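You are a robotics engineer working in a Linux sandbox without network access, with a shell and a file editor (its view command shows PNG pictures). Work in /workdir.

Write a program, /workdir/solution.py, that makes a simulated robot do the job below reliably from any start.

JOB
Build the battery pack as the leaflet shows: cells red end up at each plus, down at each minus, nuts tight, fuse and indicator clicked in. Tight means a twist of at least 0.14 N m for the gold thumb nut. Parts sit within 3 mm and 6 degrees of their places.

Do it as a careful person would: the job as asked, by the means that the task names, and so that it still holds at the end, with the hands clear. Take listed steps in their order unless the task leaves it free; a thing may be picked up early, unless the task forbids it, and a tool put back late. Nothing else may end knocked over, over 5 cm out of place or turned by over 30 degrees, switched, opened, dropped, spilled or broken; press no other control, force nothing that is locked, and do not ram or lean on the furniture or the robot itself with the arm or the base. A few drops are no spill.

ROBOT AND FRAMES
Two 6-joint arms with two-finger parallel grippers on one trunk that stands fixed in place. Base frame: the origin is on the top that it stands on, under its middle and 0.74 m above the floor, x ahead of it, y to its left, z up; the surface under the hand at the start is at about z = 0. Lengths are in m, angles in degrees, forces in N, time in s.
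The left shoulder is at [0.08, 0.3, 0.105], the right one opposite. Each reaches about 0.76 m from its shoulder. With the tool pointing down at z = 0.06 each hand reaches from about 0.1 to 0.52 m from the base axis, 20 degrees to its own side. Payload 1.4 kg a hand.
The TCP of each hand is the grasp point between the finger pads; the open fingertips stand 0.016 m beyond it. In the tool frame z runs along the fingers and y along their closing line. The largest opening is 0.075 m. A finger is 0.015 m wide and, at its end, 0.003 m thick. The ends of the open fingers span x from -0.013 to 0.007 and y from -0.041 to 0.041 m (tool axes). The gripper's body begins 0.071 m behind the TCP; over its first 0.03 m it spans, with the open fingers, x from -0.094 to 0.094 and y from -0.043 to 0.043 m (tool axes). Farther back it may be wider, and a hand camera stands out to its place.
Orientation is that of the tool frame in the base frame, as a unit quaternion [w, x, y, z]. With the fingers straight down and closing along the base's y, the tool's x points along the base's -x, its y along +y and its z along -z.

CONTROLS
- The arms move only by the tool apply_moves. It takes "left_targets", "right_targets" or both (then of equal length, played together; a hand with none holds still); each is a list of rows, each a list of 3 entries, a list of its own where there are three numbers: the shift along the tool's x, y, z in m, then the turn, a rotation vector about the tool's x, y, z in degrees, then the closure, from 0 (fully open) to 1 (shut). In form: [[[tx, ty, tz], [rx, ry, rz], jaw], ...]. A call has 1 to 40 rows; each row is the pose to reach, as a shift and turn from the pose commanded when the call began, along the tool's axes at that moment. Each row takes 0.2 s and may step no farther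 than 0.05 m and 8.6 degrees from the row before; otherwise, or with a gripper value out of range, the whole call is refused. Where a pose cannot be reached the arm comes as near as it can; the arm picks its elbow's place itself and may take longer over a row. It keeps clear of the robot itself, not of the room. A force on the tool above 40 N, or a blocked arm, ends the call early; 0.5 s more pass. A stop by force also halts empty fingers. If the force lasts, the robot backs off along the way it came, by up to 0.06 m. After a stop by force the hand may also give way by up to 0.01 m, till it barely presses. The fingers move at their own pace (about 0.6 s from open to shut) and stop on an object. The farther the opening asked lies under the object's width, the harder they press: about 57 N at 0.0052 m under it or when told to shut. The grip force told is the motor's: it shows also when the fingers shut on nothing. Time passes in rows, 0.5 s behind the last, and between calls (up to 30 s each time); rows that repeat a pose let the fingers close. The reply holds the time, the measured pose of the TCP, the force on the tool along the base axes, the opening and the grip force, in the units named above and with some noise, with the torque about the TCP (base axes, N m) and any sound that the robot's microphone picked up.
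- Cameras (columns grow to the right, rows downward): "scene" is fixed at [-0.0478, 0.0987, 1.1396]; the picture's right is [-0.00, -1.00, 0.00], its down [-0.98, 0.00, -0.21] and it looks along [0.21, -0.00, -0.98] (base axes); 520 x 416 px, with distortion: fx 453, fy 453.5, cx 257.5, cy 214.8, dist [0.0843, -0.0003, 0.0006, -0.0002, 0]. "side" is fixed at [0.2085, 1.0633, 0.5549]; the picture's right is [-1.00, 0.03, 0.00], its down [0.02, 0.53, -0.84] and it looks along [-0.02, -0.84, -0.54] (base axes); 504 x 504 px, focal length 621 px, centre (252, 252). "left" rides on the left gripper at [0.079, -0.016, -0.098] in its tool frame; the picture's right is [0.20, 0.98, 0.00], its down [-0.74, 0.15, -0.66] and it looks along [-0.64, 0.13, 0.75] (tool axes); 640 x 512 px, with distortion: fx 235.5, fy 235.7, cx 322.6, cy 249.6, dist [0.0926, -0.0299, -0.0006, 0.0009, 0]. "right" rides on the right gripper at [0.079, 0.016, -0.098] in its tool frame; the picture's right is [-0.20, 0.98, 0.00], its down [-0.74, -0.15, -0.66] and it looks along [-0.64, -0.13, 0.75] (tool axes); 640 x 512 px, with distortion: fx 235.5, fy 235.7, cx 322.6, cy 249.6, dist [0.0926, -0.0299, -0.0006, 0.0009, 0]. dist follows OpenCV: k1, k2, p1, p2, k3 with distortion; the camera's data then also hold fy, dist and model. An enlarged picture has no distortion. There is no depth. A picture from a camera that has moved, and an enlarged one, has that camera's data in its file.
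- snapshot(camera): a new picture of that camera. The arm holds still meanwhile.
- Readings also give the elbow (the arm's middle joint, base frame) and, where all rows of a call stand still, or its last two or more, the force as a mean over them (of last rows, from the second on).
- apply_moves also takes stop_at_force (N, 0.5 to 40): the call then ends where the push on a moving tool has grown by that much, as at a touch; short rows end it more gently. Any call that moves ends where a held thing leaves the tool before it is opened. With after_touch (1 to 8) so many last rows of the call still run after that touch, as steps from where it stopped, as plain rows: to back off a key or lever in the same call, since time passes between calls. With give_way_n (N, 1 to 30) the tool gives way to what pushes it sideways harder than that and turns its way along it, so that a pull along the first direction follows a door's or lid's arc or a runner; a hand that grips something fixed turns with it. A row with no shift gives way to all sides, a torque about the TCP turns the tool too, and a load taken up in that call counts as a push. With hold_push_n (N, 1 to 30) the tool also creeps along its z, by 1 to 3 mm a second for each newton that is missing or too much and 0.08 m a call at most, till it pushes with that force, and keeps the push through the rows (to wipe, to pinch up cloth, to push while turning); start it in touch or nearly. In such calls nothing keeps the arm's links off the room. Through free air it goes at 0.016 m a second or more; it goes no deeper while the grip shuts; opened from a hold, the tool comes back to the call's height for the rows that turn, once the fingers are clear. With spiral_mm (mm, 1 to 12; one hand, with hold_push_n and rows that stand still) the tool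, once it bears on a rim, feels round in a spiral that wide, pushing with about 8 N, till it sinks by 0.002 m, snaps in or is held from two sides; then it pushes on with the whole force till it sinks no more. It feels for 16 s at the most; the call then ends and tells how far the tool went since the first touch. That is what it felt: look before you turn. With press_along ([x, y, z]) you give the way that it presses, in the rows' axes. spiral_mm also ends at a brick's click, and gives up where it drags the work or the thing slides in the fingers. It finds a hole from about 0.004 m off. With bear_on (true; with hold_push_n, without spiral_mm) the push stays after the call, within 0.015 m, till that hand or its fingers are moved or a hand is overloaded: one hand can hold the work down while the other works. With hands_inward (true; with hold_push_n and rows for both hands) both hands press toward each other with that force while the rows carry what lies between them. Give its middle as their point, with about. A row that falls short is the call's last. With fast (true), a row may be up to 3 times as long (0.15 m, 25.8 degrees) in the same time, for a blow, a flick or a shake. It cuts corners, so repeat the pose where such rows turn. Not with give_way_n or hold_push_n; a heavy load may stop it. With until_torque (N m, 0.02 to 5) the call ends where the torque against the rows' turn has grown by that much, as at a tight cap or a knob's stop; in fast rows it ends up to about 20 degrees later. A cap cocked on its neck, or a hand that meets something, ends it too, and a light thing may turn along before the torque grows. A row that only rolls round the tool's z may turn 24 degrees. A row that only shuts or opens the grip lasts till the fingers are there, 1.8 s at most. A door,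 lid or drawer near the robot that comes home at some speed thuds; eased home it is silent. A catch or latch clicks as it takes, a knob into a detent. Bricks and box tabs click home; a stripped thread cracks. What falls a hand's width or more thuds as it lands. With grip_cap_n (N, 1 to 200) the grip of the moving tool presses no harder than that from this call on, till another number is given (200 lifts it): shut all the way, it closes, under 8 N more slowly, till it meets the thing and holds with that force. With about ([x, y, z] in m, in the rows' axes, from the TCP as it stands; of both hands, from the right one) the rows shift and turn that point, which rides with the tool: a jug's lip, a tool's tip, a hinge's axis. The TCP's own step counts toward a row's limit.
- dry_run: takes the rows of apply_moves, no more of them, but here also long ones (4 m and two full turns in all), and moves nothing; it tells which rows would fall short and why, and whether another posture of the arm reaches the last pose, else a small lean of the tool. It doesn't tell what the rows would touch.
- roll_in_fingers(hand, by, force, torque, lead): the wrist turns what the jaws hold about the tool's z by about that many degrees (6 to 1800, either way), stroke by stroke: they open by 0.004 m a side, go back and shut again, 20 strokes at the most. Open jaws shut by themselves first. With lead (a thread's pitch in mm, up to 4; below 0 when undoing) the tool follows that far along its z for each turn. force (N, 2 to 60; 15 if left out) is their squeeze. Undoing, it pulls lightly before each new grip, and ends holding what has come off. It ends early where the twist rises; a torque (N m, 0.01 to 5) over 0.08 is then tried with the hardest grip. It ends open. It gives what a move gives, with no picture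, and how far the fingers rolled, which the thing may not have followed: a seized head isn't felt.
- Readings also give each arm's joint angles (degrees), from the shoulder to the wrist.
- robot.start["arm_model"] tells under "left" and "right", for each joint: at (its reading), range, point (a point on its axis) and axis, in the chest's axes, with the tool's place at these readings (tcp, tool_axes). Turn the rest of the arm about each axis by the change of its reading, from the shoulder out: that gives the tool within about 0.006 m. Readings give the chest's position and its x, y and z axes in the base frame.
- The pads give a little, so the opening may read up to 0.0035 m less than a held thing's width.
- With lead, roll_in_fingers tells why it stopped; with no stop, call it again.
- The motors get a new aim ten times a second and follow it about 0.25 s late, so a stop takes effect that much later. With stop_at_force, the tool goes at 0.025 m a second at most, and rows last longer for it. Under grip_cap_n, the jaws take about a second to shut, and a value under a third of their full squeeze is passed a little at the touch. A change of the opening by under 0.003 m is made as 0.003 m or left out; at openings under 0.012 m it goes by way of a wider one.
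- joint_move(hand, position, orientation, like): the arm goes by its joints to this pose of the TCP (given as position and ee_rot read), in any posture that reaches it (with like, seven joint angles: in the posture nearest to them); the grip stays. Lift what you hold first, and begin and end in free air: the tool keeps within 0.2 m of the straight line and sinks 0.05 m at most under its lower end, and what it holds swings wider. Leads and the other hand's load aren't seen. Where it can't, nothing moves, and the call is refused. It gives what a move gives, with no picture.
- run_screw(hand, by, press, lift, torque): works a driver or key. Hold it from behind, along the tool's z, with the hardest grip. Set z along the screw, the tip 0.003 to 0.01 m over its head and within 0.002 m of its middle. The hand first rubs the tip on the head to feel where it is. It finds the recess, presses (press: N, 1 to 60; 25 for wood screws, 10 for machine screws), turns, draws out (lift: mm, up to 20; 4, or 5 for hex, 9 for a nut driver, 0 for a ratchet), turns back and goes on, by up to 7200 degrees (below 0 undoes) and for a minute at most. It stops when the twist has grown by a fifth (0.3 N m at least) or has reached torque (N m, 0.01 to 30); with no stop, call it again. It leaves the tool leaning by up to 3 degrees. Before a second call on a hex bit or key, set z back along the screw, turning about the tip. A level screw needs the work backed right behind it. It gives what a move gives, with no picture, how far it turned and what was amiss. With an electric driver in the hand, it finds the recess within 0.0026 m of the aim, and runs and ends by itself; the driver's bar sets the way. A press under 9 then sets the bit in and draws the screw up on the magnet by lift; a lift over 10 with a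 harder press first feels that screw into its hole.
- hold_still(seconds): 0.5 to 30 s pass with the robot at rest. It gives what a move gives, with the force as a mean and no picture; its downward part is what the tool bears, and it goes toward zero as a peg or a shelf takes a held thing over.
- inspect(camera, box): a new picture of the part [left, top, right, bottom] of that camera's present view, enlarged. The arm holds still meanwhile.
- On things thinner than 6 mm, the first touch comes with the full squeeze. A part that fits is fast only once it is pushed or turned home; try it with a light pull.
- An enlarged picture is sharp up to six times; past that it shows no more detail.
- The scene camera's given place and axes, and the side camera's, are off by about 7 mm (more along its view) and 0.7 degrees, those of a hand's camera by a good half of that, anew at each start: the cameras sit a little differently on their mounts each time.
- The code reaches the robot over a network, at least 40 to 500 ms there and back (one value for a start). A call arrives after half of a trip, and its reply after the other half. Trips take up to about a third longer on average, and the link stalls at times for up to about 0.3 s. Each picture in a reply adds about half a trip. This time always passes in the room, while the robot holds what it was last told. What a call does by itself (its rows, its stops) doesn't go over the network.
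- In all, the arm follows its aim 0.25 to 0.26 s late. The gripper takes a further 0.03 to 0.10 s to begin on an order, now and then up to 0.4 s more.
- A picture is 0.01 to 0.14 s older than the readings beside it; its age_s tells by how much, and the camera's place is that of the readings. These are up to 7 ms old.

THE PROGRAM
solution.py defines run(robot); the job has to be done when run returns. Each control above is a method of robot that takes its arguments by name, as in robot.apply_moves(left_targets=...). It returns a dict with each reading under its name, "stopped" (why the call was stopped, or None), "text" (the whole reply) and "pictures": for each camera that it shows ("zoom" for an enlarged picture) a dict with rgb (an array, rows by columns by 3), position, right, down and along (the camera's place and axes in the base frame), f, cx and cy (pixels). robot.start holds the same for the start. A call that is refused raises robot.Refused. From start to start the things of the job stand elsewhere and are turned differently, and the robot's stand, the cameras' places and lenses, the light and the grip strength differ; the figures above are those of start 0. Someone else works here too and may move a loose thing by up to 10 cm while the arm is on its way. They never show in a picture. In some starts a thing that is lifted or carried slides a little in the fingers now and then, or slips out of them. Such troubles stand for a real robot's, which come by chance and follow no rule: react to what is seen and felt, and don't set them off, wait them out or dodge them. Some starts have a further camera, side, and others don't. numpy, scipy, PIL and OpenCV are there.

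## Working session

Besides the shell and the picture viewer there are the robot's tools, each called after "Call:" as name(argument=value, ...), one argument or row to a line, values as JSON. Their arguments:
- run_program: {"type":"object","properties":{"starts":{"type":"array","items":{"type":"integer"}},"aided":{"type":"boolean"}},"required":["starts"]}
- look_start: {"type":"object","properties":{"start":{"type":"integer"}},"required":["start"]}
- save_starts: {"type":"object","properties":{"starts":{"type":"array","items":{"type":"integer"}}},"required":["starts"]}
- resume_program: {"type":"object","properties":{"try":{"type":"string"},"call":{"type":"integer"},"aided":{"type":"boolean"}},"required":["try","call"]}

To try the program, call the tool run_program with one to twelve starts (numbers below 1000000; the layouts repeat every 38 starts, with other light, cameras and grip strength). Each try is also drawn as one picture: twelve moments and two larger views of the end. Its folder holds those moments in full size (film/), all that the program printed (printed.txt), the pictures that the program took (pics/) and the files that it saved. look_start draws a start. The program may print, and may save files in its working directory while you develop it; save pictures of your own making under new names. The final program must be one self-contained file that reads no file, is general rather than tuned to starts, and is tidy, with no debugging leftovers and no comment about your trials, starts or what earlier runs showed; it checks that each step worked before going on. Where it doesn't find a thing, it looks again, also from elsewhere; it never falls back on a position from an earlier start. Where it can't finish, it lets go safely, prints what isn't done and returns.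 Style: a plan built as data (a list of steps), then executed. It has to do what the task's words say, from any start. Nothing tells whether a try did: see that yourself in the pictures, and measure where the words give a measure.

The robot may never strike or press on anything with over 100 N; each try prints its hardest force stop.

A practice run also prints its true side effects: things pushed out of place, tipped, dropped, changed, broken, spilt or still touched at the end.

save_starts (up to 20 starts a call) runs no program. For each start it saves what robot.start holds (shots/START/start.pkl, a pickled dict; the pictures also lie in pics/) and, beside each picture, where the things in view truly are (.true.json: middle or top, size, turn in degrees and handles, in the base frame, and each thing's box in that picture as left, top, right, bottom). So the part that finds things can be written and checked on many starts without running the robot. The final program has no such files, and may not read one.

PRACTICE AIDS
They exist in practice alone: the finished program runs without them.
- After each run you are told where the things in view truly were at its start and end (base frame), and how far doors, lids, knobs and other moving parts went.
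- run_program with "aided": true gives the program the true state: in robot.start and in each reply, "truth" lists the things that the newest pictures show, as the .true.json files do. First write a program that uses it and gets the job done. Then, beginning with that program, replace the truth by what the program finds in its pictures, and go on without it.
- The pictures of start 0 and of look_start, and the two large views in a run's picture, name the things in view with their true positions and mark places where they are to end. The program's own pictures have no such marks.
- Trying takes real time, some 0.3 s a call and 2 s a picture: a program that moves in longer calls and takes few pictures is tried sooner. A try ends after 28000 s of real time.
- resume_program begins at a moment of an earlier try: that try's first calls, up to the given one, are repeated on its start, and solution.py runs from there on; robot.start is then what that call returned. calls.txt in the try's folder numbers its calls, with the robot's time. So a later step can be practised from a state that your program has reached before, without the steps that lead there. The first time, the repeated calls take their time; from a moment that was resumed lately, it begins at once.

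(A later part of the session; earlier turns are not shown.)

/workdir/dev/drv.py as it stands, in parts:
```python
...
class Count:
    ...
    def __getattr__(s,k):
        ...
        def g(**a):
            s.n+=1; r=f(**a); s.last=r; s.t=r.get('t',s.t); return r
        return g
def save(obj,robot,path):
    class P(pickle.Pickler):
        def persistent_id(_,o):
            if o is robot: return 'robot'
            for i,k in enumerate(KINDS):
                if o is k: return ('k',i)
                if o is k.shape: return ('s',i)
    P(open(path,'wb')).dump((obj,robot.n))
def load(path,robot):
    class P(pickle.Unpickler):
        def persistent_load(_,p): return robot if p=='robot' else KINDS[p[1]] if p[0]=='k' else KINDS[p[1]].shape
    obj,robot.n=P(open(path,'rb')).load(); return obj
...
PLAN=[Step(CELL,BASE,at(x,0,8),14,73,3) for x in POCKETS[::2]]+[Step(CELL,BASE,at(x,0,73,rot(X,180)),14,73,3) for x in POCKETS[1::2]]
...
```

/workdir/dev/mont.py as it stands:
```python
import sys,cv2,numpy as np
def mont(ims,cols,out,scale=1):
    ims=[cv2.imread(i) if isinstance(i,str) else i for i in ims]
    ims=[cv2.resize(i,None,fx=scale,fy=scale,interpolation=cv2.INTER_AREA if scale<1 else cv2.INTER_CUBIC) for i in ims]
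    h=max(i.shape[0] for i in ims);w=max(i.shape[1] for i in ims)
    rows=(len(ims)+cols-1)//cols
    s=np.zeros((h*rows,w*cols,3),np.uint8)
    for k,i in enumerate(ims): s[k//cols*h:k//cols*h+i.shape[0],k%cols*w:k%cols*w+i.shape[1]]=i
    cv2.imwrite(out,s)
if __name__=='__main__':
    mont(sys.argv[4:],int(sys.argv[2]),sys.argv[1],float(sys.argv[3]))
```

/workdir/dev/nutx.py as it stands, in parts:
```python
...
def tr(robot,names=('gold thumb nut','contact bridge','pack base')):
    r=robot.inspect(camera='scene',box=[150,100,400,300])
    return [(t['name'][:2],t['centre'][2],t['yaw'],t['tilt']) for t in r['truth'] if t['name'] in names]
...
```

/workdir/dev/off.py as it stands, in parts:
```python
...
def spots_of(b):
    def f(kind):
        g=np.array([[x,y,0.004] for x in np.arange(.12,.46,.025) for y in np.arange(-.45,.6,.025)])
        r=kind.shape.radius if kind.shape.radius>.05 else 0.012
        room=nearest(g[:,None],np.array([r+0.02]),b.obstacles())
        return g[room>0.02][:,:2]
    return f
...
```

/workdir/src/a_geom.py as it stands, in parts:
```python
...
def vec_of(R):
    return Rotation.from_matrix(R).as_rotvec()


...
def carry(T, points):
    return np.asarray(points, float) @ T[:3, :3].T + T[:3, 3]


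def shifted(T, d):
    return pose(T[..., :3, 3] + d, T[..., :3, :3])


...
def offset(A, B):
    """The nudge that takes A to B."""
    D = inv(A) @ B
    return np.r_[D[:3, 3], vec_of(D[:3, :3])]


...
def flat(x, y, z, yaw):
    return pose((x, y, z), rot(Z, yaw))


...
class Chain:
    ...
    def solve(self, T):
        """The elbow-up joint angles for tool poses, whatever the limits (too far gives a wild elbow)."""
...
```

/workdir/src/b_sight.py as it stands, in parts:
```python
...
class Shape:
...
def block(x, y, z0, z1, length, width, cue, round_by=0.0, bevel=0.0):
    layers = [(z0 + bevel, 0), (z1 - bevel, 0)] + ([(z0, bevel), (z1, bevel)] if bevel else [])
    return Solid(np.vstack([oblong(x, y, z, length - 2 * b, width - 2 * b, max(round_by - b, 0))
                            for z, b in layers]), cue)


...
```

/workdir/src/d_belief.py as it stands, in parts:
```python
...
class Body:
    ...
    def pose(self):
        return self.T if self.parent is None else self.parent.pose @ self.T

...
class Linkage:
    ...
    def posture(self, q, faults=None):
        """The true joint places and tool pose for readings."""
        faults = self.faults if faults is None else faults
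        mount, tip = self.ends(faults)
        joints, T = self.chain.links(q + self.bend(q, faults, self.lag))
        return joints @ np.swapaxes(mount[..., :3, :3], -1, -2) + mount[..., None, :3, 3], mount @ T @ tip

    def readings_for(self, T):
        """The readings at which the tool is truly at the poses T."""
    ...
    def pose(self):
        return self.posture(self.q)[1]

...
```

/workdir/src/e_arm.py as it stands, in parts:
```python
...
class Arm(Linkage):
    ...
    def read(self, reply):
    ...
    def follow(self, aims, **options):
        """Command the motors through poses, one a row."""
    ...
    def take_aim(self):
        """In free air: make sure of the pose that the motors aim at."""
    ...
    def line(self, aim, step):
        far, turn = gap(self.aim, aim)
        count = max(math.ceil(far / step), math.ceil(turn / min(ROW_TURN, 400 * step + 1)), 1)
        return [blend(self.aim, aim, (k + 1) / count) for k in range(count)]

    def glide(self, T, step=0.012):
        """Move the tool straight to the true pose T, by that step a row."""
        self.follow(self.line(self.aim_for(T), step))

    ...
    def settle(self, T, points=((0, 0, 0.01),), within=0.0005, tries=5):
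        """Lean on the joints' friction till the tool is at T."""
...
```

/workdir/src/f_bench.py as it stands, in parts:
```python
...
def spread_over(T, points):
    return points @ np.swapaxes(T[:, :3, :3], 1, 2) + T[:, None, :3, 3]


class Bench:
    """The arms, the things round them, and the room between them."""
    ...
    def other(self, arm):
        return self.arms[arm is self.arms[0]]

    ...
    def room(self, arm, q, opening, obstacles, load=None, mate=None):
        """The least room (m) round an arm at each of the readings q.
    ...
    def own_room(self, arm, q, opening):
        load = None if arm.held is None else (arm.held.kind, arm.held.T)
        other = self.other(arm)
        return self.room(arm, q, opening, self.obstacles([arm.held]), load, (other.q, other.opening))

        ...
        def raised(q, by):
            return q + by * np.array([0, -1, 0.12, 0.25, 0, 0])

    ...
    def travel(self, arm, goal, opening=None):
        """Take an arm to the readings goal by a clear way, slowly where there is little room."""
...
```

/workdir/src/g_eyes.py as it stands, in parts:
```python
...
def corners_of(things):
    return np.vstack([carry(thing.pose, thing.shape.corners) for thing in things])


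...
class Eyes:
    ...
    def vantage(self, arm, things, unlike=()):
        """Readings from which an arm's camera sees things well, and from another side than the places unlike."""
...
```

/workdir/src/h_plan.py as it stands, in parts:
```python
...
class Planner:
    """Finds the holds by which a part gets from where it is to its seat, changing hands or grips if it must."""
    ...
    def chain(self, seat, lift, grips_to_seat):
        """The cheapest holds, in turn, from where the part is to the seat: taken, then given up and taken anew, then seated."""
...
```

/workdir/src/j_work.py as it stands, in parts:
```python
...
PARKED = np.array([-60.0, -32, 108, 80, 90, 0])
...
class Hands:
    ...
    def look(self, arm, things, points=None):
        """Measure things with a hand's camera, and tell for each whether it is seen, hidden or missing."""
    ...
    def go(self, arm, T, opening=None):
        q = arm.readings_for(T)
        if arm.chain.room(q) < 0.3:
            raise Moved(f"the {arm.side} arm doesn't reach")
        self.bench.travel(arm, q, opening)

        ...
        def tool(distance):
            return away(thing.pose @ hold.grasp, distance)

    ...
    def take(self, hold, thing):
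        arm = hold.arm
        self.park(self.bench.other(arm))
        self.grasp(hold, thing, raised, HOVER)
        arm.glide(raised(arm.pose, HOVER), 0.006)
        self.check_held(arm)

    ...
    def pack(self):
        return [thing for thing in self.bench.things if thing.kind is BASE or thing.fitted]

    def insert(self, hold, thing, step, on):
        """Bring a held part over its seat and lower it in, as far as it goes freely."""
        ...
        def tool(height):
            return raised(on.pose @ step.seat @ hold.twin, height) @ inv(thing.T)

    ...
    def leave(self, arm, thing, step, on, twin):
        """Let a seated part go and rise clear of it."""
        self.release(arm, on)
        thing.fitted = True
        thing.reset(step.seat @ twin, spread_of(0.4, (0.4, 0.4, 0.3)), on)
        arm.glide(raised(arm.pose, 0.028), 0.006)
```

```bash
cd /workdir && cat > dev/fric2.py <<'EOF'
import sys,pickle; sys.path[:0]=['/workdir/src','/workdir/dev']
from e_arm import *
np.set_printoptions(precision=2,suppress=True,linewidth=170,sign=' ')
r='runs/024_start4'; log,cl,cr=pickle.load(open(r+'/log.pkl','rb')); J,P=pickle.load(open(r+'/j.pkl','rb')); J=np.array(J); S=np.array([1,-1,1,1,1,1])
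q=np.array([l[3] for l in log]); c=np.array([l[2] for l in log]); P=np.array(P[:31])
print('pose-pic',(q[:31]-P).mean(0),(q[:31]-P).std(0)); print('joint-pic',(J[:31]-P).mean(0),(J[:31]-P).std(0))
for k in range(31): print('%-6s'%log[k][1],(c[k]-P[k])*S,(P[k]-P[k-1])*S if k else '', np.array(log[k][4]))
for k in range(0,len(log),31):
    e=(c[k:k+31]-J[k:k+31])*S; up=e[[7,8]].mean(0); dn=e[[15,16]].mean(0); up2=e[[24,28]].mean(0); dn2=e[[26,30]].mean(0)
    print(log[k][0][0],'half',(up-dn)/2,'mid',(up+dn)/2*S,'| ramp half',(up2-dn2)/2,'mid',(up2+dn2)/2*S,'J-q',(J[k:k+31]-q[k:k+31]).mean(0))
EOF
python3 dev/fric2.py
```

```text
pose-pic [-0.08  0.06 -0.04 -0.03 -0.01  0.03] [ 0.05  0.04  0.07  0.08  0.08  0.06]
joint-pic [-0.14 -0.01  0.01 -0.02 -0.03 -0.02] [ 0.05  0.03  0.04  0.04  0.04  0.04]
arrive [-0.23  0.52  0.55 -0.71 -0.04  0.45]  [ 1.3  0.5  1.2]
rest   [-0.16  0.52  0.52 -0.69 -0.02  0.44] [-0.07 -0.01  0.02 -0.02 -0.02  0.01] [ 1.5  0.4  1.5]
step   [ 0.06  0.39  0.22 -0.29  0.22  0.64] [ 0.04  0.38  0.56 -0.16  0.01  0.05] [ 0.4 -0.2  1.3]
step   [ 0.11  0.53  0.45 -0.09  0.43  0.49] [ 0.2   0.11  0.01  0.05  0.04  0.39] [ 1.2  1.2  1.1]
step   [ 0.32  0.61  0.53  0.2   0.51  0.61] [ 0.04  0.17  0.17 -0.04  0.17  0.14] [ 0.8 -0.1  0. ]
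step   [ 0.43  0.15  0.12  0.43  0.68  0.67] [ 0.14  0.71  0.66  0.02  0.09  0.19] [ 1.1  0.5  0.1]
step   [ 0.19  0.41  0.4   0.09  0.32  0.53] [ 0.49 -0.01 -0.03  0.59  0.6   0.39] [ 0.2  0.3  0.1]
step   [ 0.19  0.29  0.28  0.41  0.41  0.61] [ 0.24  0.37  0.37 -0.06  0.16  0.17] [ 1.7  0.3  0.3]
step   [ 0.26  0.24  0.04  0.55  0.55  0.41] [ 0.18  0.3   0.49  0.11  0.11  0.45] [ 0.5  1.   1.5]
step   [ 0.03  0.01 -0.19  0.25  0.32  0.17] [-0.02 -0.03 -0.02  0.05 -0.02 -0.01] [ 0.  -0.5 -0.2]
step   [ 0.11 -0.21 -0.26 -0.06  0.22  0.02] [-0.33 -0.03 -0.19  0.06 -0.15 -0.1 ] [-0.4 -0.1  0.7]
step   [-0.16 -0.4  -0.52 -0.24 -0.09 -0.22] [ 0.02 -0.05  0.01 -0.07  0.07 -0.  ] [ 0.4 -0.6  0.1]
step   [-0.39 -0.26 -0.32 -0.56 -0.34 -0.47] [-0.02 -0.39 -0.44  0.07 -0.   -0.  ] [-1.8 -0.4 -1.2]
step   [-0.21 -0.29 -0.36 -0.01 -0.15 -0.2 ] [-0.43 -0.22 -0.21 -0.81 -0.44 -0.52] [-0.7 -1.  -0.6]
step   [-0.3  -0.19 -0.13 -0.28 -0.32 -0.4 ] [-0.16 -0.36 -0.48  0.02 -0.08 -0.05] [-0.9 -1.3 -1.3]
step   [-0.37 -0.42 -0.44 -0.41 -0.47 -0.2 ] [-0.18 -0.01  0.06 -0.12 -0.11 -0.44] [-1.1  0.1 -1.5]
step   [-0.11 -0.26 -0.4  -0.52 -0.1  -0.11] [-0.51 -0.41 -0.29 -0.14 -0.62 -0.35] [-0.2 -1.2  0.3]
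step   [ 0.16  0.26 -0.03  0.44  0.21  0.34] [ 1.23  0.97  1.13  0.54  1.19  1.05] [-0.4  0.3 -0.5]
step   [-0.15 -0.21 -0.39 -0.08 -0.32 -0.1 ] [-0.19 -0.02 -0.14  0.02  0.03 -0.05] [-0.3 -0.7 -0.4]
step   [-0.29 -0.39 -0.63 -0.18 -0.24 -0.25] [-0.37 -0.33 -0.26 -0.4  -0.59 -0.35] [-1.5 -0.7 -0.8]
step   [-0.09 -0.23 -0.49 -0.51 -0.02 -0.24] [-0.7  -0.66 -0.63 -0.17 -0.71 -0.51] [ 0.3 -0.4  0. ]
step   [ 0.23  0.39  0.11  0.47  0.37  0.59] [ 1.68  1.38  1.39  1.02  1.6   1.16] [ 0.3  0.9 -0.4]
step   [-0.32 -0.45 -0.84 -0.29 -0.41  0.03] [-1.95 -1.66 -1.54 -1.74 -1.72 -1.94] [-0.8 -1.2 -1. ]
ramp2  [ 0.05  0.31  0.24  0.51  0.15  0.36] [ 2.62  2.24  1.92  2.19  2.44  2.67] [ 0.5  0.8  0.2]
wait   [ 0.04  0.33  0.24  0.52  0.13  0.34] [ 0.01 -0.02 -0.   -0.    0.03  0.02] [ 0.8  0.1  1.5]
ramp2  [-0.18 -0.4  -0.48 -0.78 -0.24 -0.17] [-2.78 -2.27 -2.28 -1.71 -2.64 -2.48] [-0.5 -0.8 -0.4]
wait   [-0.19 -0.4  -0.46 -0.78 -0.27 -0.21] [ 0.01  0.   -0.02  0.    0.04  0.03] [-0.5 -0.2 -0.2]
ramp8  [-0.03  0.1   0.03  0.41 -0.06  0.25] [ 2.84  2.49  2.51  1.81  2.79  2.54] [ 0.8  0.4 -0.2]
wait   [ 0.11  0.12  0.09  0.12  0.14  0.3 ] [-0.14 -0.01 -0.06  0.3  -0.2  -0.05] [-0.1  0.1 -0.2]
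ramp8  [-0.52 -0.36 -0.45 -0.94 -0.77 -0.38] [-2.37 -2.52 -2.46 -1.95 -2.09 -2.32] [-1.2 -1.4 -0.1]
wait   [-0.47 -0.36 -0.41 -0.93 -0.75 -0.34] [-0.06 -0.01 -0.04 -0.   -0.02 -0.04] [-0.1 -1.1 -1.3]
l half [ 0.23  0.25  0.27  0.47  0.38  0.33] mid [ 0.11  0.04 -0.17  0.02  0.11  0.23] | ramp half [ 0.2   0.3   0.3   0.58  0.32  0.3 ] mid [ 0.01  0.11 -0.17 -0.25 -0.16  0.03] J-q [-0.05 -0.07  0.05  0.02 -0.02 -0.05]
l half [ 0.2   0.1   0.4   0.35  0.48  0.23] mid [ 0.19 -0.07 -0.06 -0.15  0.24  0.19] | ramp half [ 0.23  0.2   0.38  0.38  0.4   0.3 ] mid [ 0.19  0.01  0.04 -0.15  0.04  0.14] J-q [-0.06 -0.04  0.01 -0.   -0.03 -0.07]
l half [ 0.37  0.35  0.25  0.45  0.43  0.32] mid [ 0.03 -0.15  0.   -0.3  -0.   -0.04] | ramp half [ 0.22  0.27  0.2   0.5   0.37  0.35] mid [ 0.06 -0.1   0.03 -0.18  0.02  0.01] J-q [-0.02 -0.05  0.07 -0.01 -0.   -0.01]
r half [ 0.15  0.17  0.22  0.35  0.45  0.25] mid [-0.04 -0.07 -0.01 -0.05 -0.11  0.08] | ramp half [ 0.08  0.13  0.33  0.27  0.3   0.13] mid [-0.04 -0.05 -0.03 -0.05 -0.08  0.03] J-q [ 0.04 -0.06  0.05 -0.   -0.01  0.03]
r half [ 0.25  0.2   0.42  0.32  0.52  0.2 ] mid [-0.05  0.04 -0.17 -0.04  0.24  0.07] | ramp half [ 0.17  0.3   0.5   0.2   0.45  0.2 ] mid [-0.05  0.02 -0.12 -0.19  0.14 -0.21] J-q [ 0.08 -0.01  0.    0.07  0.01  0.07]
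r half [ 0.17  0.38  0.22  0.33  0.32  0.32] mid [ 0.01 -0.01 -0.19 -0.16 -0.08 -0.03] | ramp half [ 0.2   0.4   0.2   0.4   0.38  0.33] mid [ 0.06  0.09 -0.19  0.09  0.14  0.05] J-q [-0.01 -0.06  0.07 -0.01 -0.02  0.01]
```

```bash
cd /workdir && cat > dev/stiff.py <<'EOF'
import sys; sys.path[:0]=['/workdir/src','/workdir/dev']
from drv import *
class R: pass
r=R(); h=load('/workdir/runs/022_start4/t684.pkl',r); a=h.bench.arms[0]; ch=a.chain; q=a.q
T=ch.tool(q); T2=ch.tool(q+1e-4*np.eye(6)); J=np.zeros((6,6))
for j in range(6): J[:3,j]=(T2[j,:3,3]-T[:3,3]); J[3:,j]=vec_of(T2[j,:3,:3]@T[:3,:3].T)
J/=np.radians(1e-4); print(q,a.trim,T)
d=np.array([2.3,-2.9,23.7])/1000
for K in ([80,80,80,10,10,10],[80,80,80,40,10,10],[80,80,80,20,20,10],[80,80,80,40,40,15],[80,80,80,15,15,15]):
    C=J[:3]@np.diag(1/np.array(K,float))@J[:3].T; print(K,np.linalg.solve(C,d), 'rot/N',np.degrees(J[3:]@(J[:3].T@np.linalg.solve(C,d)/K)))
EOF
python3 dev/stiff.py
```

```text
[ 78.07  13.25 104.4   48.54 150.83  75.95] [-0.29  0.24 -0.03 -0.57 -0.45 -0.45] [[-0.47 -0.09  0.88  0.26]
 [-0.06  1.    0.07 -0.03]
 [-0.88 -0.03 -0.47  0.11]
 [ 0.    0.    0.    1.  ]]
[80, 80, 80, 10, 10, 10] [-4.01  1.09  7.76] rot/N [-1.67 -3.55 -0.17]
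[80, 80, 80, 40, 10, 10] [-4.47  1.75  7.94] rot/N [-1.62 -3.6  -0.26]
[80, 80, 80, 20, 20, 10] [-3.27  1.91  8.76] rot/N [-2.01 -2.76 -0.18]
[80, 80, 80, 40, 40, 15] [-2.82  3.04  9.81] rot/N [-2.46 -2.06 -0.12]
[80, 80, 80, 15, 15, 15] [-3.58  1.57  8.35] rot/N [-1.96 -3.1  -0.11]
```

```bash
cd /workdir && cat > solution.py <<'EOF'
import sys; sys.path.insert(0,'/workdir/dev')
from drv import *
FR=np.array([0.2,0.27,0.32,0.4,0.38,0.3]); MID=np.array([0,0,-.1,-.1,0,0])
def run(robot):
    robot=Count(robot); b=Bench(robot); L,R=b.arms; rng=np.random.default_rng(1); res={}
    b.furniture+=[(Shape([block(0,0,0,250,200,600,'none')]),flat(.6,0,0,0)),(Shape([block(0,0,0,90,500,1400,'none')]),flat(.4,0,0,0))]
    for a in b.arms:
        a.take_aim(); a.glide(shifted(a.pose,[-0.1,0,0.04]),0.03)
    for a in b.arms:
        b.travel(b.other(a),PARKED)
        for n in range(6):
            while True:
                q=rng.uniform([-40,-30,60,20,50,-90],[50,40,130,80,130,90]); T=a.posture(q)[1]
                if .14<T[2,3]<.2 and T[2,2]<-.5 and b.own_room(a,q,75)[0]>.025 and np.hypot(*(T[:2,3]-a.chain.foot[:2]))>.15 and a.chain.room(a.readings_for(raised(T,.01)))>2: break
            b.travel(a,q)
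            for name,(share,gain,soft) in dict(A=(0,.8,.08),B=(.8,.6,.08),C=(1,.3,.05),D=(.8,.5,.2)).items():
                a.trim[:]=0; out=[]
                a.glide(raised(T,.01)); 
                def step(G,learn):
                    g=a.readings_for(G)
                    if learn: a.trim+=gain*(g-a.q)
                    a.follow(a.line(a.chain.tool(g+a.trim+share*(MID+FR*np.clip((g-a.q)/soft,-1,1))),.006))
                    e=(a.pose-G)[:3,3]*1000; out.append((np.hypot(*e[:2]),abs(e[2])))
                G=shifted(T,np.r_[rng.normal(0,.002,2),-.01])
                for k in range(4): step(G,k>0)
                step(raised(G,-.006),False); step(raised(G,-.006),True)
                res.setdefault(name,[]).append(out)
    for k,v in res.items(): v=np.array(v); print(k,'lat',np.sqrt((v[...,0]**2).mean(0)),'z',np.sqrt((v[...,1]**2).mean(0)))
EOF
```

```text
(no output)
```

Call:
run_program(
  starts=[7],
)

```text
start 7: the program ran to its end; ended at 357 s after 354 calls; force stops 0; side effects: none; picture: runs/025_start7/film.png
truly, at the start (base frame, m): pack base middle [0.268, 0.024, 0.046], turned 3.0 degrees; lithium cell middle [0.355, -0.056, 0.037], turned -96.0 degrees; lithium cell middle [0.349, -0.107, 0.037], turned -96.0 degrees; lithium cell middle [0.344, -0.159, 0.037], turned -96.0 degrees; lithium cell middle [0.409, -0.062, 0.037], turned -96.0 degrees; lithium cell middle [0.403, -0.113, 0.037], turned -96.0 degrees; lithium cell middle [0.397, -0.165, 0.037], turned -96.0 degrees; spacer frame middle [0.266, 0.238, 0.02], turned -99.0 degrees; contact bridge middle [0.335, 0.226, 0.021], turned -99.0 degrees; gold thumb nut middle [0.202, -0.166, 0.007], turned 174.0 degrees; gold thumb nut middle [0.255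, -0.172, 0.007], turned -100.0 degrees; plug-in fuse middle [0.154, 0.246, 0.005], turned 79.0 degrees; charge indicator middle [0.142, 0.108, 0.008], turned -84.0 degrees; frame rest middle [0.3, 0.232, 0.008], turned -99.0 degrees; cell block middle [0.376, -0.11, 0.008], turned -96.0 degrees; fuse holder middle [0.205, 0.225, 0.005], turned -90.0 degrees
truly, at the end (base frame, m): pack base middle [0.268, 0.024, 0.046], turned 3.0 degrees; lithium cell middle [0.355, -0.056, 0.037], turned -96.0 degrees; lithium cell middle [0.349, -0.107, 0.037], turned -96.0 degrees; lithium cell middle [0.344, -0.159, 0.037], turned -96.0 degrees; lithium cell middle [0.409, -0.062, 0.037], turned -96.0 degrees; lithium cell middle [0.403, -0.113, 0.037], turned -96.0 degrees; lithium cell middle [0.397, -0.165, 0.037], turned -96.0 degrees; spacer frame middle [0.266, 0.238, 0.02], turned -99.0 degrees; contact bridge middle [0.335, 0.226, 0.021], turned -99.0 degrees; gold thumb nut middle [0.202, -0.166, 0.007], turned 174.0 degrees; gold thumb nut middle [0.255, -0.172, 0.007], turned -100.0 degrees; plug-in fuse middle [0.154, 0.246, 0.005], turned 79.0 degrees; charge indicator middle [0.142, 0.108, 0.008], turned -84.0 degrees; switch plate middle [0.32, -0.635, 0.021], turned -90.0 degrees; plate rest middle [0.28, -0.635, 0.009], turned -90.0 degrees; keypad board middle [0.24, -0.635, 0.027], turned -90.0 degrees
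A lat [0.97 0.61 0.71 0.65 0.83 0.68] z [2.54 0.78 0.84 1.25 1.36 0.93]
B lat [1.1  0.73 1.02 0.98 1.07 0.97] z [1.58 0.61 0.81 0.64 1.43 1.32]
C lat [1.06 0.91 1.23 1.09 1.06 0.78] z [2.38 0.99 0.89 0.59 1.01 0.62]
D lat [0.9  0.64 0.54 0.76 0.68 0.76] z [2.04 0.66 1.   0.75 1.11 1.12]
```

```bash
cd /workdir && cat > solution.py <<'EOF'
import sys; sys.path.insert(0,'/workdir/dev')
from nutx import *
def run(robot):
    robot=Count(robot); h=load('/workdir/runs/022_start4/t684.pkl',robot); b=h.bench; L,R=b.arms; e=h.eyes
    names=('plug-in fuse','charge indicator','contact bridge')
    step=PLAN[10]; th=[t for t in b.things if t.kind is FUSE][0]; on=[t for t in b.things if t.kind is BRIDGE][0]
    a=th.parent; o=b.other(a); twin=min(FUSE.twins,key=lambda w:gap(on.pose@step.seat@w,th.pose)[1])
    def tool(height): return raised(on.pose@step.seat@twin,height)@inv(th.T)
    def off(): return offset(step.seat@twin,inv(on.pose)@th.pose)*U
    def near(): p=corners_of([th]); return np.vstack([p+.03,p-.03])
    def lean(T,gain=.7):
        a.trim+=gain*(a.readings_for(raised(T,a.pose[2,3]-T[2,3]))-a.q); a.glide(T,.003)
    for i,z in enumerate([8,6.5,5,3.5,2,2,2,2,1,0,-2,-4,-6]):
        lean(tool(z*MM),.7 if z>0 else 0); txt=a.reply['text']; o1=off()
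        h.look(o,[th,on],near()); print(z,o1[:3],off(),'F',a.force,'click' in txt)
        if 'click' in txt: print(txt); break
    print(tr(robot,names)); save(h,robot,'t%d.pkl'%robot.n); print('CALL',robot.n)
EOF
```

```text
(no output)
```

Call:
resume_program(
  try="022_start4",
  call=684,
  aided=true,
)

```text
start 4: the program ran to its end; ended at 890 s after 27 calls; force stops 0; side effects: pack fuse is still touched; picture: runs/026_start4/film.png
truly, at the start (base frame, m): pack base middle [0.264, 0.012, 0.046], turned 93.0 degrees; lithium cell middle [0.353, -0.147, 0.037], turned -65.0 degrees; lithium cell middle [0.375, -0.194, 0.037], turned -65.0 degrees; lithium cell middle [0.397, -0.242, 0.037], turned -65.0 degrees; lithium cell middle [0.402, -0.125, 0.037], turned -65.0 degrees; lithium cell middle [0.424, -0.172, 0.037], turned -65.0 degrees; lithium cell middle [0.446, -0.219, 0.037], turned -65.0 degrees; spacer frame middle [0.382, 0.33, 0.02], turned -100.0 degrees; contact bridge middle [0.451, 0.318, 0.021], turned -100.0 degrees; gold thumb nut middle [0.186, 0.005, 0.007], turned 18.0 degrees; gold thumb nut middle [0.182, -0.107, 0.007], turned -96.0 degrees; plug-in fuse middle [0.234, 0.372, 0.005], turned 91.0 degrees; charge indicator middle [0.308, 0.294, 0.008], turned -123.0 degrees; frame rest middle [0.417, 0.324, 0.008], turned -100.0 degrees; cell block middle [0.4, -0.183, 0.008], turned -65.0 degrees; fuse holder middle [0.255, 0.275, 0.005], turned -90.0 degrees
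truly, at the end (base frame, m): pack base middle [0.265, 0.011, 0.046], turned 93.0 degrees; lithium cell middle [0.265, 0.0, 0.041], turned 63.0 degrees; lithium cell middle [0.268, -0.046, 0.041], turned 48.0 degrees; lithium cell middle [0.262, 0.046, 0.04], turned -12.0 degrees; lithium cell middle [0.264, 0.023, 0.041], turned 169.0 degrees; lithium cell middle [0.267, -0.023, 0.041], turned -55.0 degrees; lithium cell middle [0.261, 0.069, 0.04], turned -37.0 degrees; spacer frame middle [0.265, 0.011, 0.052], turned -87.0 degrees; contact bridge middle [0.264, 0.011, 0.078], turned 93.0 degrees; gold thumb nut middle [0.26, 0.093, 0.089], turned 56.0 degrees; gold thumb nut middle [0.27, -0.071, 0.09], turned -131.0 degrees; plug-in fuse middle [0.267, -0.026, 0.094], turned 93.0 degrees; charge indicator middle [0.308, 0.294, 0.008], turned -123.0 degrees; cell block middle [0.399, -0.183, 0.008], turned -65.0 degrees; fuse holder middle [0.255, 0.275, 0.005], turned -90.0 degrees; leaflet middle [0.604, 0.033, 0.133], turned -91.0 degrees
    v137 c686 r fus 0.94/45 d0.3 a0.2; bri 0.98/277 d0.2 a0.0
8 [-1.77 -0.36 10.02] [-1.95 -0.25  9.94  0.32  0.15 -0.11] F [1.  0.5 0.3] False
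    v138 c688 r fus 0.98/43 d0.3 a0.1; bri 0.98/274 d0.1 a0.0
6.5 [-1.88  0.05  7.34] [-2.05 -0.02  7.15  0.04  0.31 -0.27] F [ 0.6 -1.1  2.1] False
    v139 c690 r fus 0.98/44 d0.0 a0.1; bri 0.97/274 d0.1 a0.0
5 [-1.49 -0.38  6.89] [-1.48 -0.39  6.9  -0.15  0.3  -0.02] F [-1.5 -1.1  2.2] False
    v140 c692 r fus 0.97/44 d0.0 a0.1; bri 0.99/277 d0.0 a0.0
3.5 [-1.48 -0.29  6.8 ] [-1.47 -0.32  6.8  -0.1   0.31  0.  ] F [ 0.1 -0.8  2.3] False
    v141 c694 r fus 0.97/44 d0.0 a0.1; bri 0.98/277 d0.0 a0.0
2 [-1.37 -0.31  6.8 ] [-1.39 -0.31  6.8  -0.05  0.33  0.04] F [-0.2 -1.3  2. ] False
    v142 c696 r fus 0.98/44 d0.0 a0.1; bri 0.99/277 d0.0 a0.0
2 [-1.33 -0.25  6.68] [-1.35 -0.25  6.68 -0.07  0.49  0.13] F [ 0.3 -0.6  1.2] False
    v143 c698 r fus 0.98/43 d0.1 a0.1; bri 0.98/276 d0.0 a0.0
2 [-1.09 -0.44  6.71] [-1.15 -0.41  6.69 -0.47  0.24  0.03] F [ 0.5 -1.6  1.3] False
    v144 c700 r fus 0.98/45 d0.1 a0.0; bri 0.98/276 d0.0 a0.0
2 [-1.08 -0.15  6.44] [-1.07 -0.22  6.42 -0.44  0.37 -0.09] F [-1.  -1.8  1.5] False
    v145 c702 r fus 0.99/43 d0.1 a0.0; bri 0.98/276 d0.0 a0.0
1 [-0.76 -0.34  6.2 ] [-0.77 -0.26  6.25 -0.43  0.29  0.03] F [-0.2 -0.1  1.6] False
    v146 c704 r fus 0.99/43 d0.0 a0.0; bri 0.99/277 d0.0 a0.0
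0 [-0.77 -0.26  6.25] [-0.78 -0.24  6.27 -0.42  0.32  0.04] F [-0.9 -1.3  1.5] False
    v147 c706 r fus 0.97/44 d0.2 a0.0; bri 0.99/276 d0.1 a0.0
-2 [-0.87 -0.24  6.21] [-0.82 -0.26  6.27 -0.4   0.43 -0.05] F [-1.6 -1.8  2.9] False
    v148 c708 r fus 0.97/45 d0.1 a0.0; bri 0.99/276 d0.0 a0.0
-4 [-0.81 -0.26  6.07] [-0.81 -0.26  6.11 -0.4   0.46 -0.03] F [-1.  -0.9  3.9] False
    v149 c710 r fus 1.00/43 d0.0 a0.0; bri 0.98/277 d0.0 a0.0
-6 [-0.64 -0.26  5.61] [-0.68 -0.27  5.6  -0.41  0.46 -0.01] F [-1.7 -0.7  4.4] False
[('co', 0.078, 93.0, 0), ('pl', 0.094, 93.0, 1), ('ch', 0.008, -123.0, 23)]
CALL 711
```

```bash
cd /workdir && cat > solution.py <<'EOF'
import sys; sys.path.insert(0,'/workdir/dev')
from nutx import *
K=np.array([80,80,80,10,10,10.])
def run(robot):
    robot=Count(robot); h=load('/workdir/runs/026_start4/t711.pkl',robot); b=h.bench; L,R=b.arms; e=h.eyes
    names=('plug-in fuse','charge indicator','contact bridge')
    step=PLAN[10]; th=[t for t in b.things if t.kind is FUSE][0]; on=[t for t in b.things if t.kind is BRIDGE][0]
    a=th.parent; o=b.other(a); twin=min(FUSE.twins,key=lambda w:gap(on.pose@step.seat@w,th.pose)[1])
    def tool(height): return raised(on.pose@step.seat@twin,height)@inv(th.T)
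    def off(): return offset(step.seat@twin,inv(on.pose)@th.pose)*U
    def near(): p=corners_of([th]); return np.vstack([p+.03,p-.03])
    def push(F):
        p=th.T[:3,3]; q=a.q; P=spread_over(a.chain.tool(np.vstack([q,q+1e-3*np.eye(6)])),p[None])[:,0]; J=(P[1:]-P[0])/np.radians(1e-3)
        c=a.readings_for(tool(off()[2]*MM-.001))+np.degrees(J@(-F*Z)/K); a.follow(a.line(a.chain.tool(c),.004)+[a.chain.tool(c)])
    for F in [4,5,6,8,10,12,14,16,18]:
        push(F); txt=a.reply['text']; o1=off()
        h.look(o,[th,on],near()); print(F,o1[:3],off(),'F',a.force,a.torque,'click' in txt)
        if 'click' in txt: print([l for l in txt.split('\n') if 'click' in l],a.reply.keys()); break
    print(tr(robot,names)); save(h,robot,'t%d.pkl'%robot.n); print('CALL',robot.n)
EOF
```

```text
(no output)
```

Call:
resume_program(
  try="026_start4",
  call=711,
  aided=true,
)

```text
start 4: the program ran to its end; ended at 904 s after 19 calls; force stops 0; side effects: pack fuse is still touched; picture: runs/027_start4/film.png
truly, at the start (base frame, m): pack base middle [0.264, 0.012, 0.046], turned 93.0 degrees; lithium cell middle [0.353, -0.147, 0.037], turned -65.0 degrees; lithium cell middle [0.375, -0.194, 0.037], turned -65.0 degrees; lithium cell middle [0.397, -0.242, 0.037], turned -65.0 degrees; lithium cell middle [0.402, -0.125, 0.037], turned -65.0 degrees; lithium cell middle [0.424, -0.172, 0.037], turned -65.0 degrees; lithium cell middle [0.446, -0.219, 0.037], turned -65.0 degrees; spacer frame middle [0.382, 0.33, 0.02], turned -100.0 degrees; contact bridge middle [0.451, 0.318, 0.021], turned -100.0 degrees; gold thumb nut middle [0.186, 0.005, 0.007], turned 18.0 degrees; gold thumb nut middle [0.182, -0.107, 0.007], turned -96.0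 degrees; plug-in fuse middle [0.234, 0.372, 0.005], turned 91.0 degrees; charge indicator middle [0.308, 0.294, 0.008], turned -123.0 degrees; frame rest middle [0.417, 0.324, 0.008], turned -100.0 degrees; cell block middle [0.4, -0.183, 0.008], turned -65.0 degrees; fuse holder middle [0.255, 0.275, 0.005], turned -90.0 degrees
truly, at the end (base frame, m): pack base middle [0.265, 0.011, 0.046], turned 93.0 degrees; lithium cell middle [0.265, 0.0, 0.041], turned 63.0 degrees; lithium cell middle [0.268, -0.046, 0.041], turned 48.0 degrees; lithium cell middle [0.262, 0.046, 0.04], turned -12.0 degrees; lithium cell middle [0.264, 0.023, 0.04], turned 169.0 degrees; lithium cell middle [0.267, -0.023, 0.041], turned -55.0 degrees; lithium cell middle [0.261, 0.069, 0.04], turned -37.0 degrees; spacer frame middle [0.265, 0.011, 0.052], turned -87.0 degrees; contact bridge middle [0.264, 0.011, 0.078], turned 93.0 degrees; gold thumb nut middle [0.26, 0.093, 0.089], turned 56.0 degrees; gold thumb nut middle [0.27, -0.071, 0.09], turned -131.0 degrees; plug-in fuse middle [0.266, -0.025, 0.088], turned 93.0 degrees; charge indicator middle [0.308, 0.294, 0.008], turned -123.0 degrees; cell block middle [0.399, -0.183, 0.008], turned -65.0 degrees; fuse holder middle [0.255, 0.275, 0.005], turned -90.0 degrees; leaflet middle [0.604, 0.033, 0.133], turned -91.0 degrees
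    v150 c713 r fus 1.00/44 d0.3 a0.0; bri 0.98/276 d0.0 a0.0
4 [-0.9   0.43  4.83] [-0.7   0.26  4.97 -0.03  0.32  0.02] F [-0.7 -0.2  3.7] [ 0.01 -0.06  0.06] False
    v151 c715 r fus 0.99/44 d0.2 a0.0; bri 0.98/277 d0.0 a0.0
5 [-0.58  0.41  4.73] [-0.49  0.31  4.8   0.01  0.42  0.05] F [0.6 0.9 3.9] [ 0.01 -0.09  0.06] False
    v152 c717 r fus 1.00/45 d0.1 a0.0; bri 0.98/277 d0.0 a0.0
6 [-0.34  0.45  4.41] [-0.25  0.4   4.5   0.09  0.27  0.11] F [-0.6  0.3  6.3] [-0.04 -0.1   0.03] False
    v153 c719 r fus 1.00/45 d0.2 a0.0; bri 0.99/278 d0.0 a0.0
8 [-0.32  0.69  3.97] [-0.14  0.61  4.11  0.19  0.01  0.01] F [-0.1 -0.3  9.1] [ 0.01 -0.08  0.03] False
    v154 c721 r fus 1.00/44 d0.3 a0.0; bri 0.98/280 d0.0 a0.0
10 [-0.22  0.81  3.65] [-0.04  0.72  3.79  0.25  0.07 -0.02] F [-0.1  0.2 10.7] [-0.04 -0.13  0.03] False
    v155 c723 r fus 1.00/45 d0.1 a0.0; bri 0.98/280 d0.0 a0.0
12 [0.62 0.73 3.44] [ 0.63  0.71  3.49  0.22 -0.03  0.05] F [ 0.6  0.7 11.9] [-0.01 -0.14  0.05] False
    v156 c725 r fus 1.00/25 d0.3 a0.0; bri 0.98/280 d0.0 a0.0
14 [0.79 1.52 1.22] [ 0.94  1.26  1.27  0.54 -0.27 -0.11] F [ 0.6 -0.6 12.1] [ 0.03 -0.22  0.07] False
    v157 c727 r bri 0.98/282 d0.0 a0.0
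16 [ 1.97  1.43 -2.79] [ 1.98  1.42 -2.78  0.63 -0.7  -0.04] F [-0.7 -0.5 15. ] [-0.03 -0.27  0.08] False
    v158 c729 r bri 0.98/281 d0.0 a0.0
18 [ 1.82  1.44 -3.3 ] [ 1.83  1.44 -3.29  0.63 -0.57 -0.  ] F [-1.4  0.4 19.7] [-0.03 -0.27  0.06] False
[('co', 0.078, 93.0, 0), ('pl', 0.088, 93.0, 2), ('ch', 0.008, -123.0, 23)]
CALL 730
```

```bash
cd /workdir && python3 - <<'EOF'
p='dev/drv.py'; s=open(p).read()
s=s.replace("""s.last=r; s.t=r.get('t',s.t); return r""","""s.last=r; s.t=r.get('t',s.t)
            odd={k:v for k,v in r.items() if not k.startswith(('left_','right_','chest','t','pictures','left joints','right joints','stopped','zoom'))}
            if odd or r.get('stopped'): print('   !! c%d'%s.n,k,odd,r.get('stopped'))
            return r""")
open(p,'w').write(s)
s=open('solution.py').read()
s=s.replace("for F in [4,5,6,8,10,12,14,16,18]:","for F in [6,10,13,16,19,22]:").replace("h.look(o,[th,on],near()); print(F","print(F")
s=s.replace("    print(tr(robot,names)); save","""    print(txt); push(0); a.trim[:]=0; h.leave(a,th,step,on,twin); h.look(a,[th,on],near());h.look(o,[th,on],near()); print(off())
    save(h,robot,'s10.pkl'); print('CALL',robot.n)
    step=PLAN[11]; th=[t for t in b.things if t.kind is INDICATOR][0]
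    c=Planner(b,th,spots_of(b)).chain(on.pose@step.seat,step.clear,lambda g:True); print([name(x) for x in c]); h.take(c[0],th)
    c=Planner(b,th,spots_of(b)).chain(on.pose@step.seat,step.clear,lambda g:True); print([name(x) for x in c]); hold=c[1]; a=hold.arm; o=b.other(a); twin=hold.twin
    bottom=th.shape.corners[(th.shape.corners@step.seat[2,:3]).argsort()[:8]]
    h.go(a,tool(.019)); h.look(a,[th]+h.pack()); a.glide(tool(.012),.005); a.settle(tool(.012),carry(th.T,bottom)); h.look(a,[th]+h.pack(),near()); print(off())
    q=e.vantage(o,[th,on],[a.camera.pose[:3,3]]); b.travel(o,q)
    h.look(o,h.pack()+[th]); print(off()); h.look(o,[th]+h.pack(),near()); print(off())
    print(tr(robot,names)); save""")
open('solution.py','w').write(s)
EOF
```

```text
(no output)
```

Call:
resume_program(
  try="026_start4",
  call=711,
  aided=true,
)

```text
start 4: the program crashed; ended at 945 s after 33 calls; force stops 0; side effects: pack gauge is still touched; picture: runs/028_start4/film.png
truly, at the start (base frame, m): pack base middle [0.264, 0.012, 0.046], turned 93.0 degrees; lithium cell middle [0.353, -0.147, 0.037], turned -65.0 degrees; lithium cell middle [0.375, -0.194, 0.037], turned -65.0 degrees; lithium cell middle [0.397, -0.242, 0.037], turned -65.0 degrees; lithium cell middle [0.402, -0.125, 0.037], turned -65.0 degrees; lithium cell middle [0.424, -0.172, 0.037], turned -65.0 degrees; lithium cell middle [0.446, -0.219, 0.037], turned -65.0 degrees; spacer frame middle [0.382, 0.33, 0.02], turned -100.0 degrees; contact bridge middle [0.451, 0.318, 0.021], turned -100.0 degrees; gold thumb nut middle [0.186, 0.005, 0.007], turned 18.0 degrees; gold thumb nut middle [0.182, -0.107, 0.007], turned -96.0 degrees; plug-in fuse middle [0.234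, 0.372, 0.005], turned 91.0 degrees; charge indicator middle [0.308, 0.294, 0.008], turned -123.0 degrees; frame rest middle [0.417, 0.324, 0.008], turned -100.0 degrees; cell block middle [0.4, -0.183, 0.008], turned -65.0 degrees; fuse holder middle [0.255, 0.275, 0.005], turned -90.0 degrees
truly, at the end (base frame, m): pack base middle [0.265, 0.011, 0.046], turned 93.0 degrees; lithium cell middle [0.265, 0.0, 0.041], turned 63.0 degrees; lithium cell middle [0.268, -0.046, 0.041], turned 48.0 degrees; lithium cell middle [0.262, 0.046, 0.04], turned -12.0 degrees; lithium cell middle [0.264, 0.023, 0.041], turned 169.0 degrees; lithium cell middle [0.267, -0.023, 0.041], turned -55.0 degrees; lithium cell middle [0.261, 0.069, 0.04], turned -37.0 degrees; spacer frame middle [0.265, 0.011, 0.052], turned -87.0 degrees; contact bridge middle [0.264, 0.011, 0.078], turned 93.0 degrees; gold thumb nut middle [0.26, 0.093, 0.089], turned 56.0 degrees; gold thumb nut middle [0.27, -0.071, 0.09], turned -131.0 degrees; plug-in fuse middle [0.266, -0.025, 0.088], turned 93.0 degrees; charge indicator middle [0.262, 0.04, 0.099], turned 93.0 degrees; cell block middle [0.399, -0.183, 0.008], turned -65.0 degrees; fuse holder middle [0.255, 0.275, 0.005], turned -90.0 degrees; leaflet middle [0.604, 0.033, 0.133], turned -91.0 degrees
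2, -0.055, 0.2615]
right_ee_rot: [-0.38, 0.861, -0.334, -0.04]
right_force: [0.1, -0.8, -1.0]
right_torque: [0.01, 0.01, -0.02]
right_gripper_width: 0.0364
right_grip_force: 0.0
right_joint angles: [37.1, -9.9, 0.0, 93.6, 57.9, 64.4, -91.4]
right_elbow: [0.04, -0.315, 0.3649]
left joints allow a turn about the tool's z of: [200.0, -40.0]
chest position: [-0.0002, 0.0001, 0.105]
chest axes: [[1.0, 0.0, 0.0002], [0.0, 1.0, 0.0], [-0.0002, 0.0, 1.0]]
   !! c721 inspect {'1.98 times; it has an f, cx and cy of its own': ''} None
    v150 c721 l fus 1.00/42 d0.1 a0.1; bri 0.95/186 d0.1 a0.1
   !! c722 inspect {'3.35 times; it has an f, cx and cy of its own': ''} None
    v151 c722 r fus 1.00/34 d0.3 a0.2; bri 0.98/275 d0.1 a0.0
[ 0.07  0.21  0.12 -0.19  0.06  0.06]
CALL 722
['L+15@13', 'L+15@13']
   !! c726 inspect {'3.45 times; it has an f, cx and cy of its own': ''} None
    v152 c726 l ind 0.91/222 d0.7 a0.8
   !! c729 inspect {'3.22 times; it has an f, cx and cy of its own': ''} None
    v153 c729 l ind 0.91/224 d0.5 a0.2
   !! c733 inspect {'2.94 times; it has an f, cx and cy of its own': ''} None
    v154 c733 l ind 0.99/181 d0.2 a0.5
['L+14@13', 'L+14@13']
   !! c735 inspect {'2.02 times; it has an f, cx and cy of its own': ''} None
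    v155 c735 l ind 1.00/126 d0.1 a0.2; bas 0.99/310 d0.9 a0.1; bri 0.98/192 d0.2 a0.1
   !! c742 inspect {'2.63 times; it has an f, cx and cy of its own': ''} None
    v156 c742 l ind 1.00/164 d0.0 a0.2; bas 0.99/308 d0.2 a0.0; bri 1.00/142 d0.2 a0.1
[-0.17  0.22 11.58  0.23 -0.33 -0.23]
   !! c744 apply_moves {'right hand out of reach, approached as far as the arm can': 'row 7 (row 7: the arm would meet the other arm; short by 0.02 m and 5.0 degrees)'} None
Traceback (most recent call last):
  File "solution.py", line 26, in run
    q=e.vantage(o,[th,on],[a.camera.pose[:3,3]]); b.travel(o,q)
                                                  ~~~~~~~~^^^^^
  File "/workdir/src/f_bench.py", line 165, in travel
    arm.follow(aims[1:])
    ~~~~~~~~~~^^^^^^^^^^
  File "/workdir/src/e_arm.py", line 72, in follow
    raise Trouble(f"the {self.side} arm was stopped: {reply['stopped'] or short[0]}")
e_arm.Trouble: the right arm was stopped: row 7 (row 7: the arm would meet the other arm; short by 0.02 m and 5.0 degrees)
```

```bash
cd /workdir && sed -i "s/'stopped','zoom'))}/'stopped','zoom')) and 'times; it' not in k}/" dev/drv.py; grep -v "^left_\|^right_\|^chest" runs/028_start4/printed.txt | cut -c1-200 | head -24; cd runs/028_start4; python3 ../../dev/mont.py ../../view/a.png 3 0.8 v150.jpg v151.jpg v153.jpg v154.jpg v155.jpg v156.jpg
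```

```text
6 [-0.72  0.6   4.28] [-0.72  0.6   4.28 -0.    0.23 -0.06] F [0.4 0.6 6.3] [ 0.01 -0.06  0.05] False
10 [0.04 0.95 3.19] [0.04 0.95 3.19 0.16 0.02 0.13] F [-0.9  0.3 10.3] [ 0.03 -0.14  0.02] False
13 [0.42 1.35 2.04] [ 0.42  1.35  2.04  0.31 -0.11  0.02] F [-1.   0.  12.7] [-0.02 -0.17  0.05] False
   !! c715 apply_moves {'heard': 'snap'} None
16 [ 1.09  2.12 -3.39] [ 1.09  2.12 -3.39  0.65 -0.52 -0.06] F [-0.9  0.2 14.7] [-0.02 -0.28  0.08] False
19 [ 1.22  2.15 -4.21] [ 1.22  2.15 -4.21  0.65 -0.33 -0.07] F [-1.3  0.6 20. ] [ 0.   -0.29  0.08] False
22 [ 3.36  2.6  -6.22] [ 3.36  2.6  -6.22  0.79 -0.87 -0.13] F [-1.1  0.9 22.6] [ 0.02 -0.37  0.06] False
t: 899.7
left joints allow a turn about the tool's z of: [200.0, -40.0]
   !! c721 inspect {'1.98 times; it has an f, cx and cy of its own': ''} None
    v150 c721 l fus 1.00/42 d0.1 a0.1; bri 0.95/186 d0.1 a0.1
   !! c722 inspect {'3.35 times; it has an f, cx and cy of its own': ''} None
    v151 c722 r fus 1.00/34 d0.3 a0.2; bri 0.98/275 d0.1 a0.0
[ 0.07  0.21  0.12 -0.19  0.06  0.06]
CALL 722
['L+15@13', 'L+15@13']
   !! c726 inspect {'3.45 times; it has an f, cx and cy of its own': ''} None
    v152 c726 l ind 0.91/222 d0.7 a0.8
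   !! c729 inspect {'3.22 times; it has an f, cx and cy of its own': ''} None
    v153 c729 l ind 0.91/224 d0.5 a0.2
   !! c733 inspect {'2.94 times; it has an f, cx and cy of its own': ''} None
    v154 c733 l ind 0.99/181 d0.2 a0.5
['L+14@13', 'L+14@13']
   !! c735 inspect {'2.02 times; it has an f, cx and cy of its own': ''} None
```

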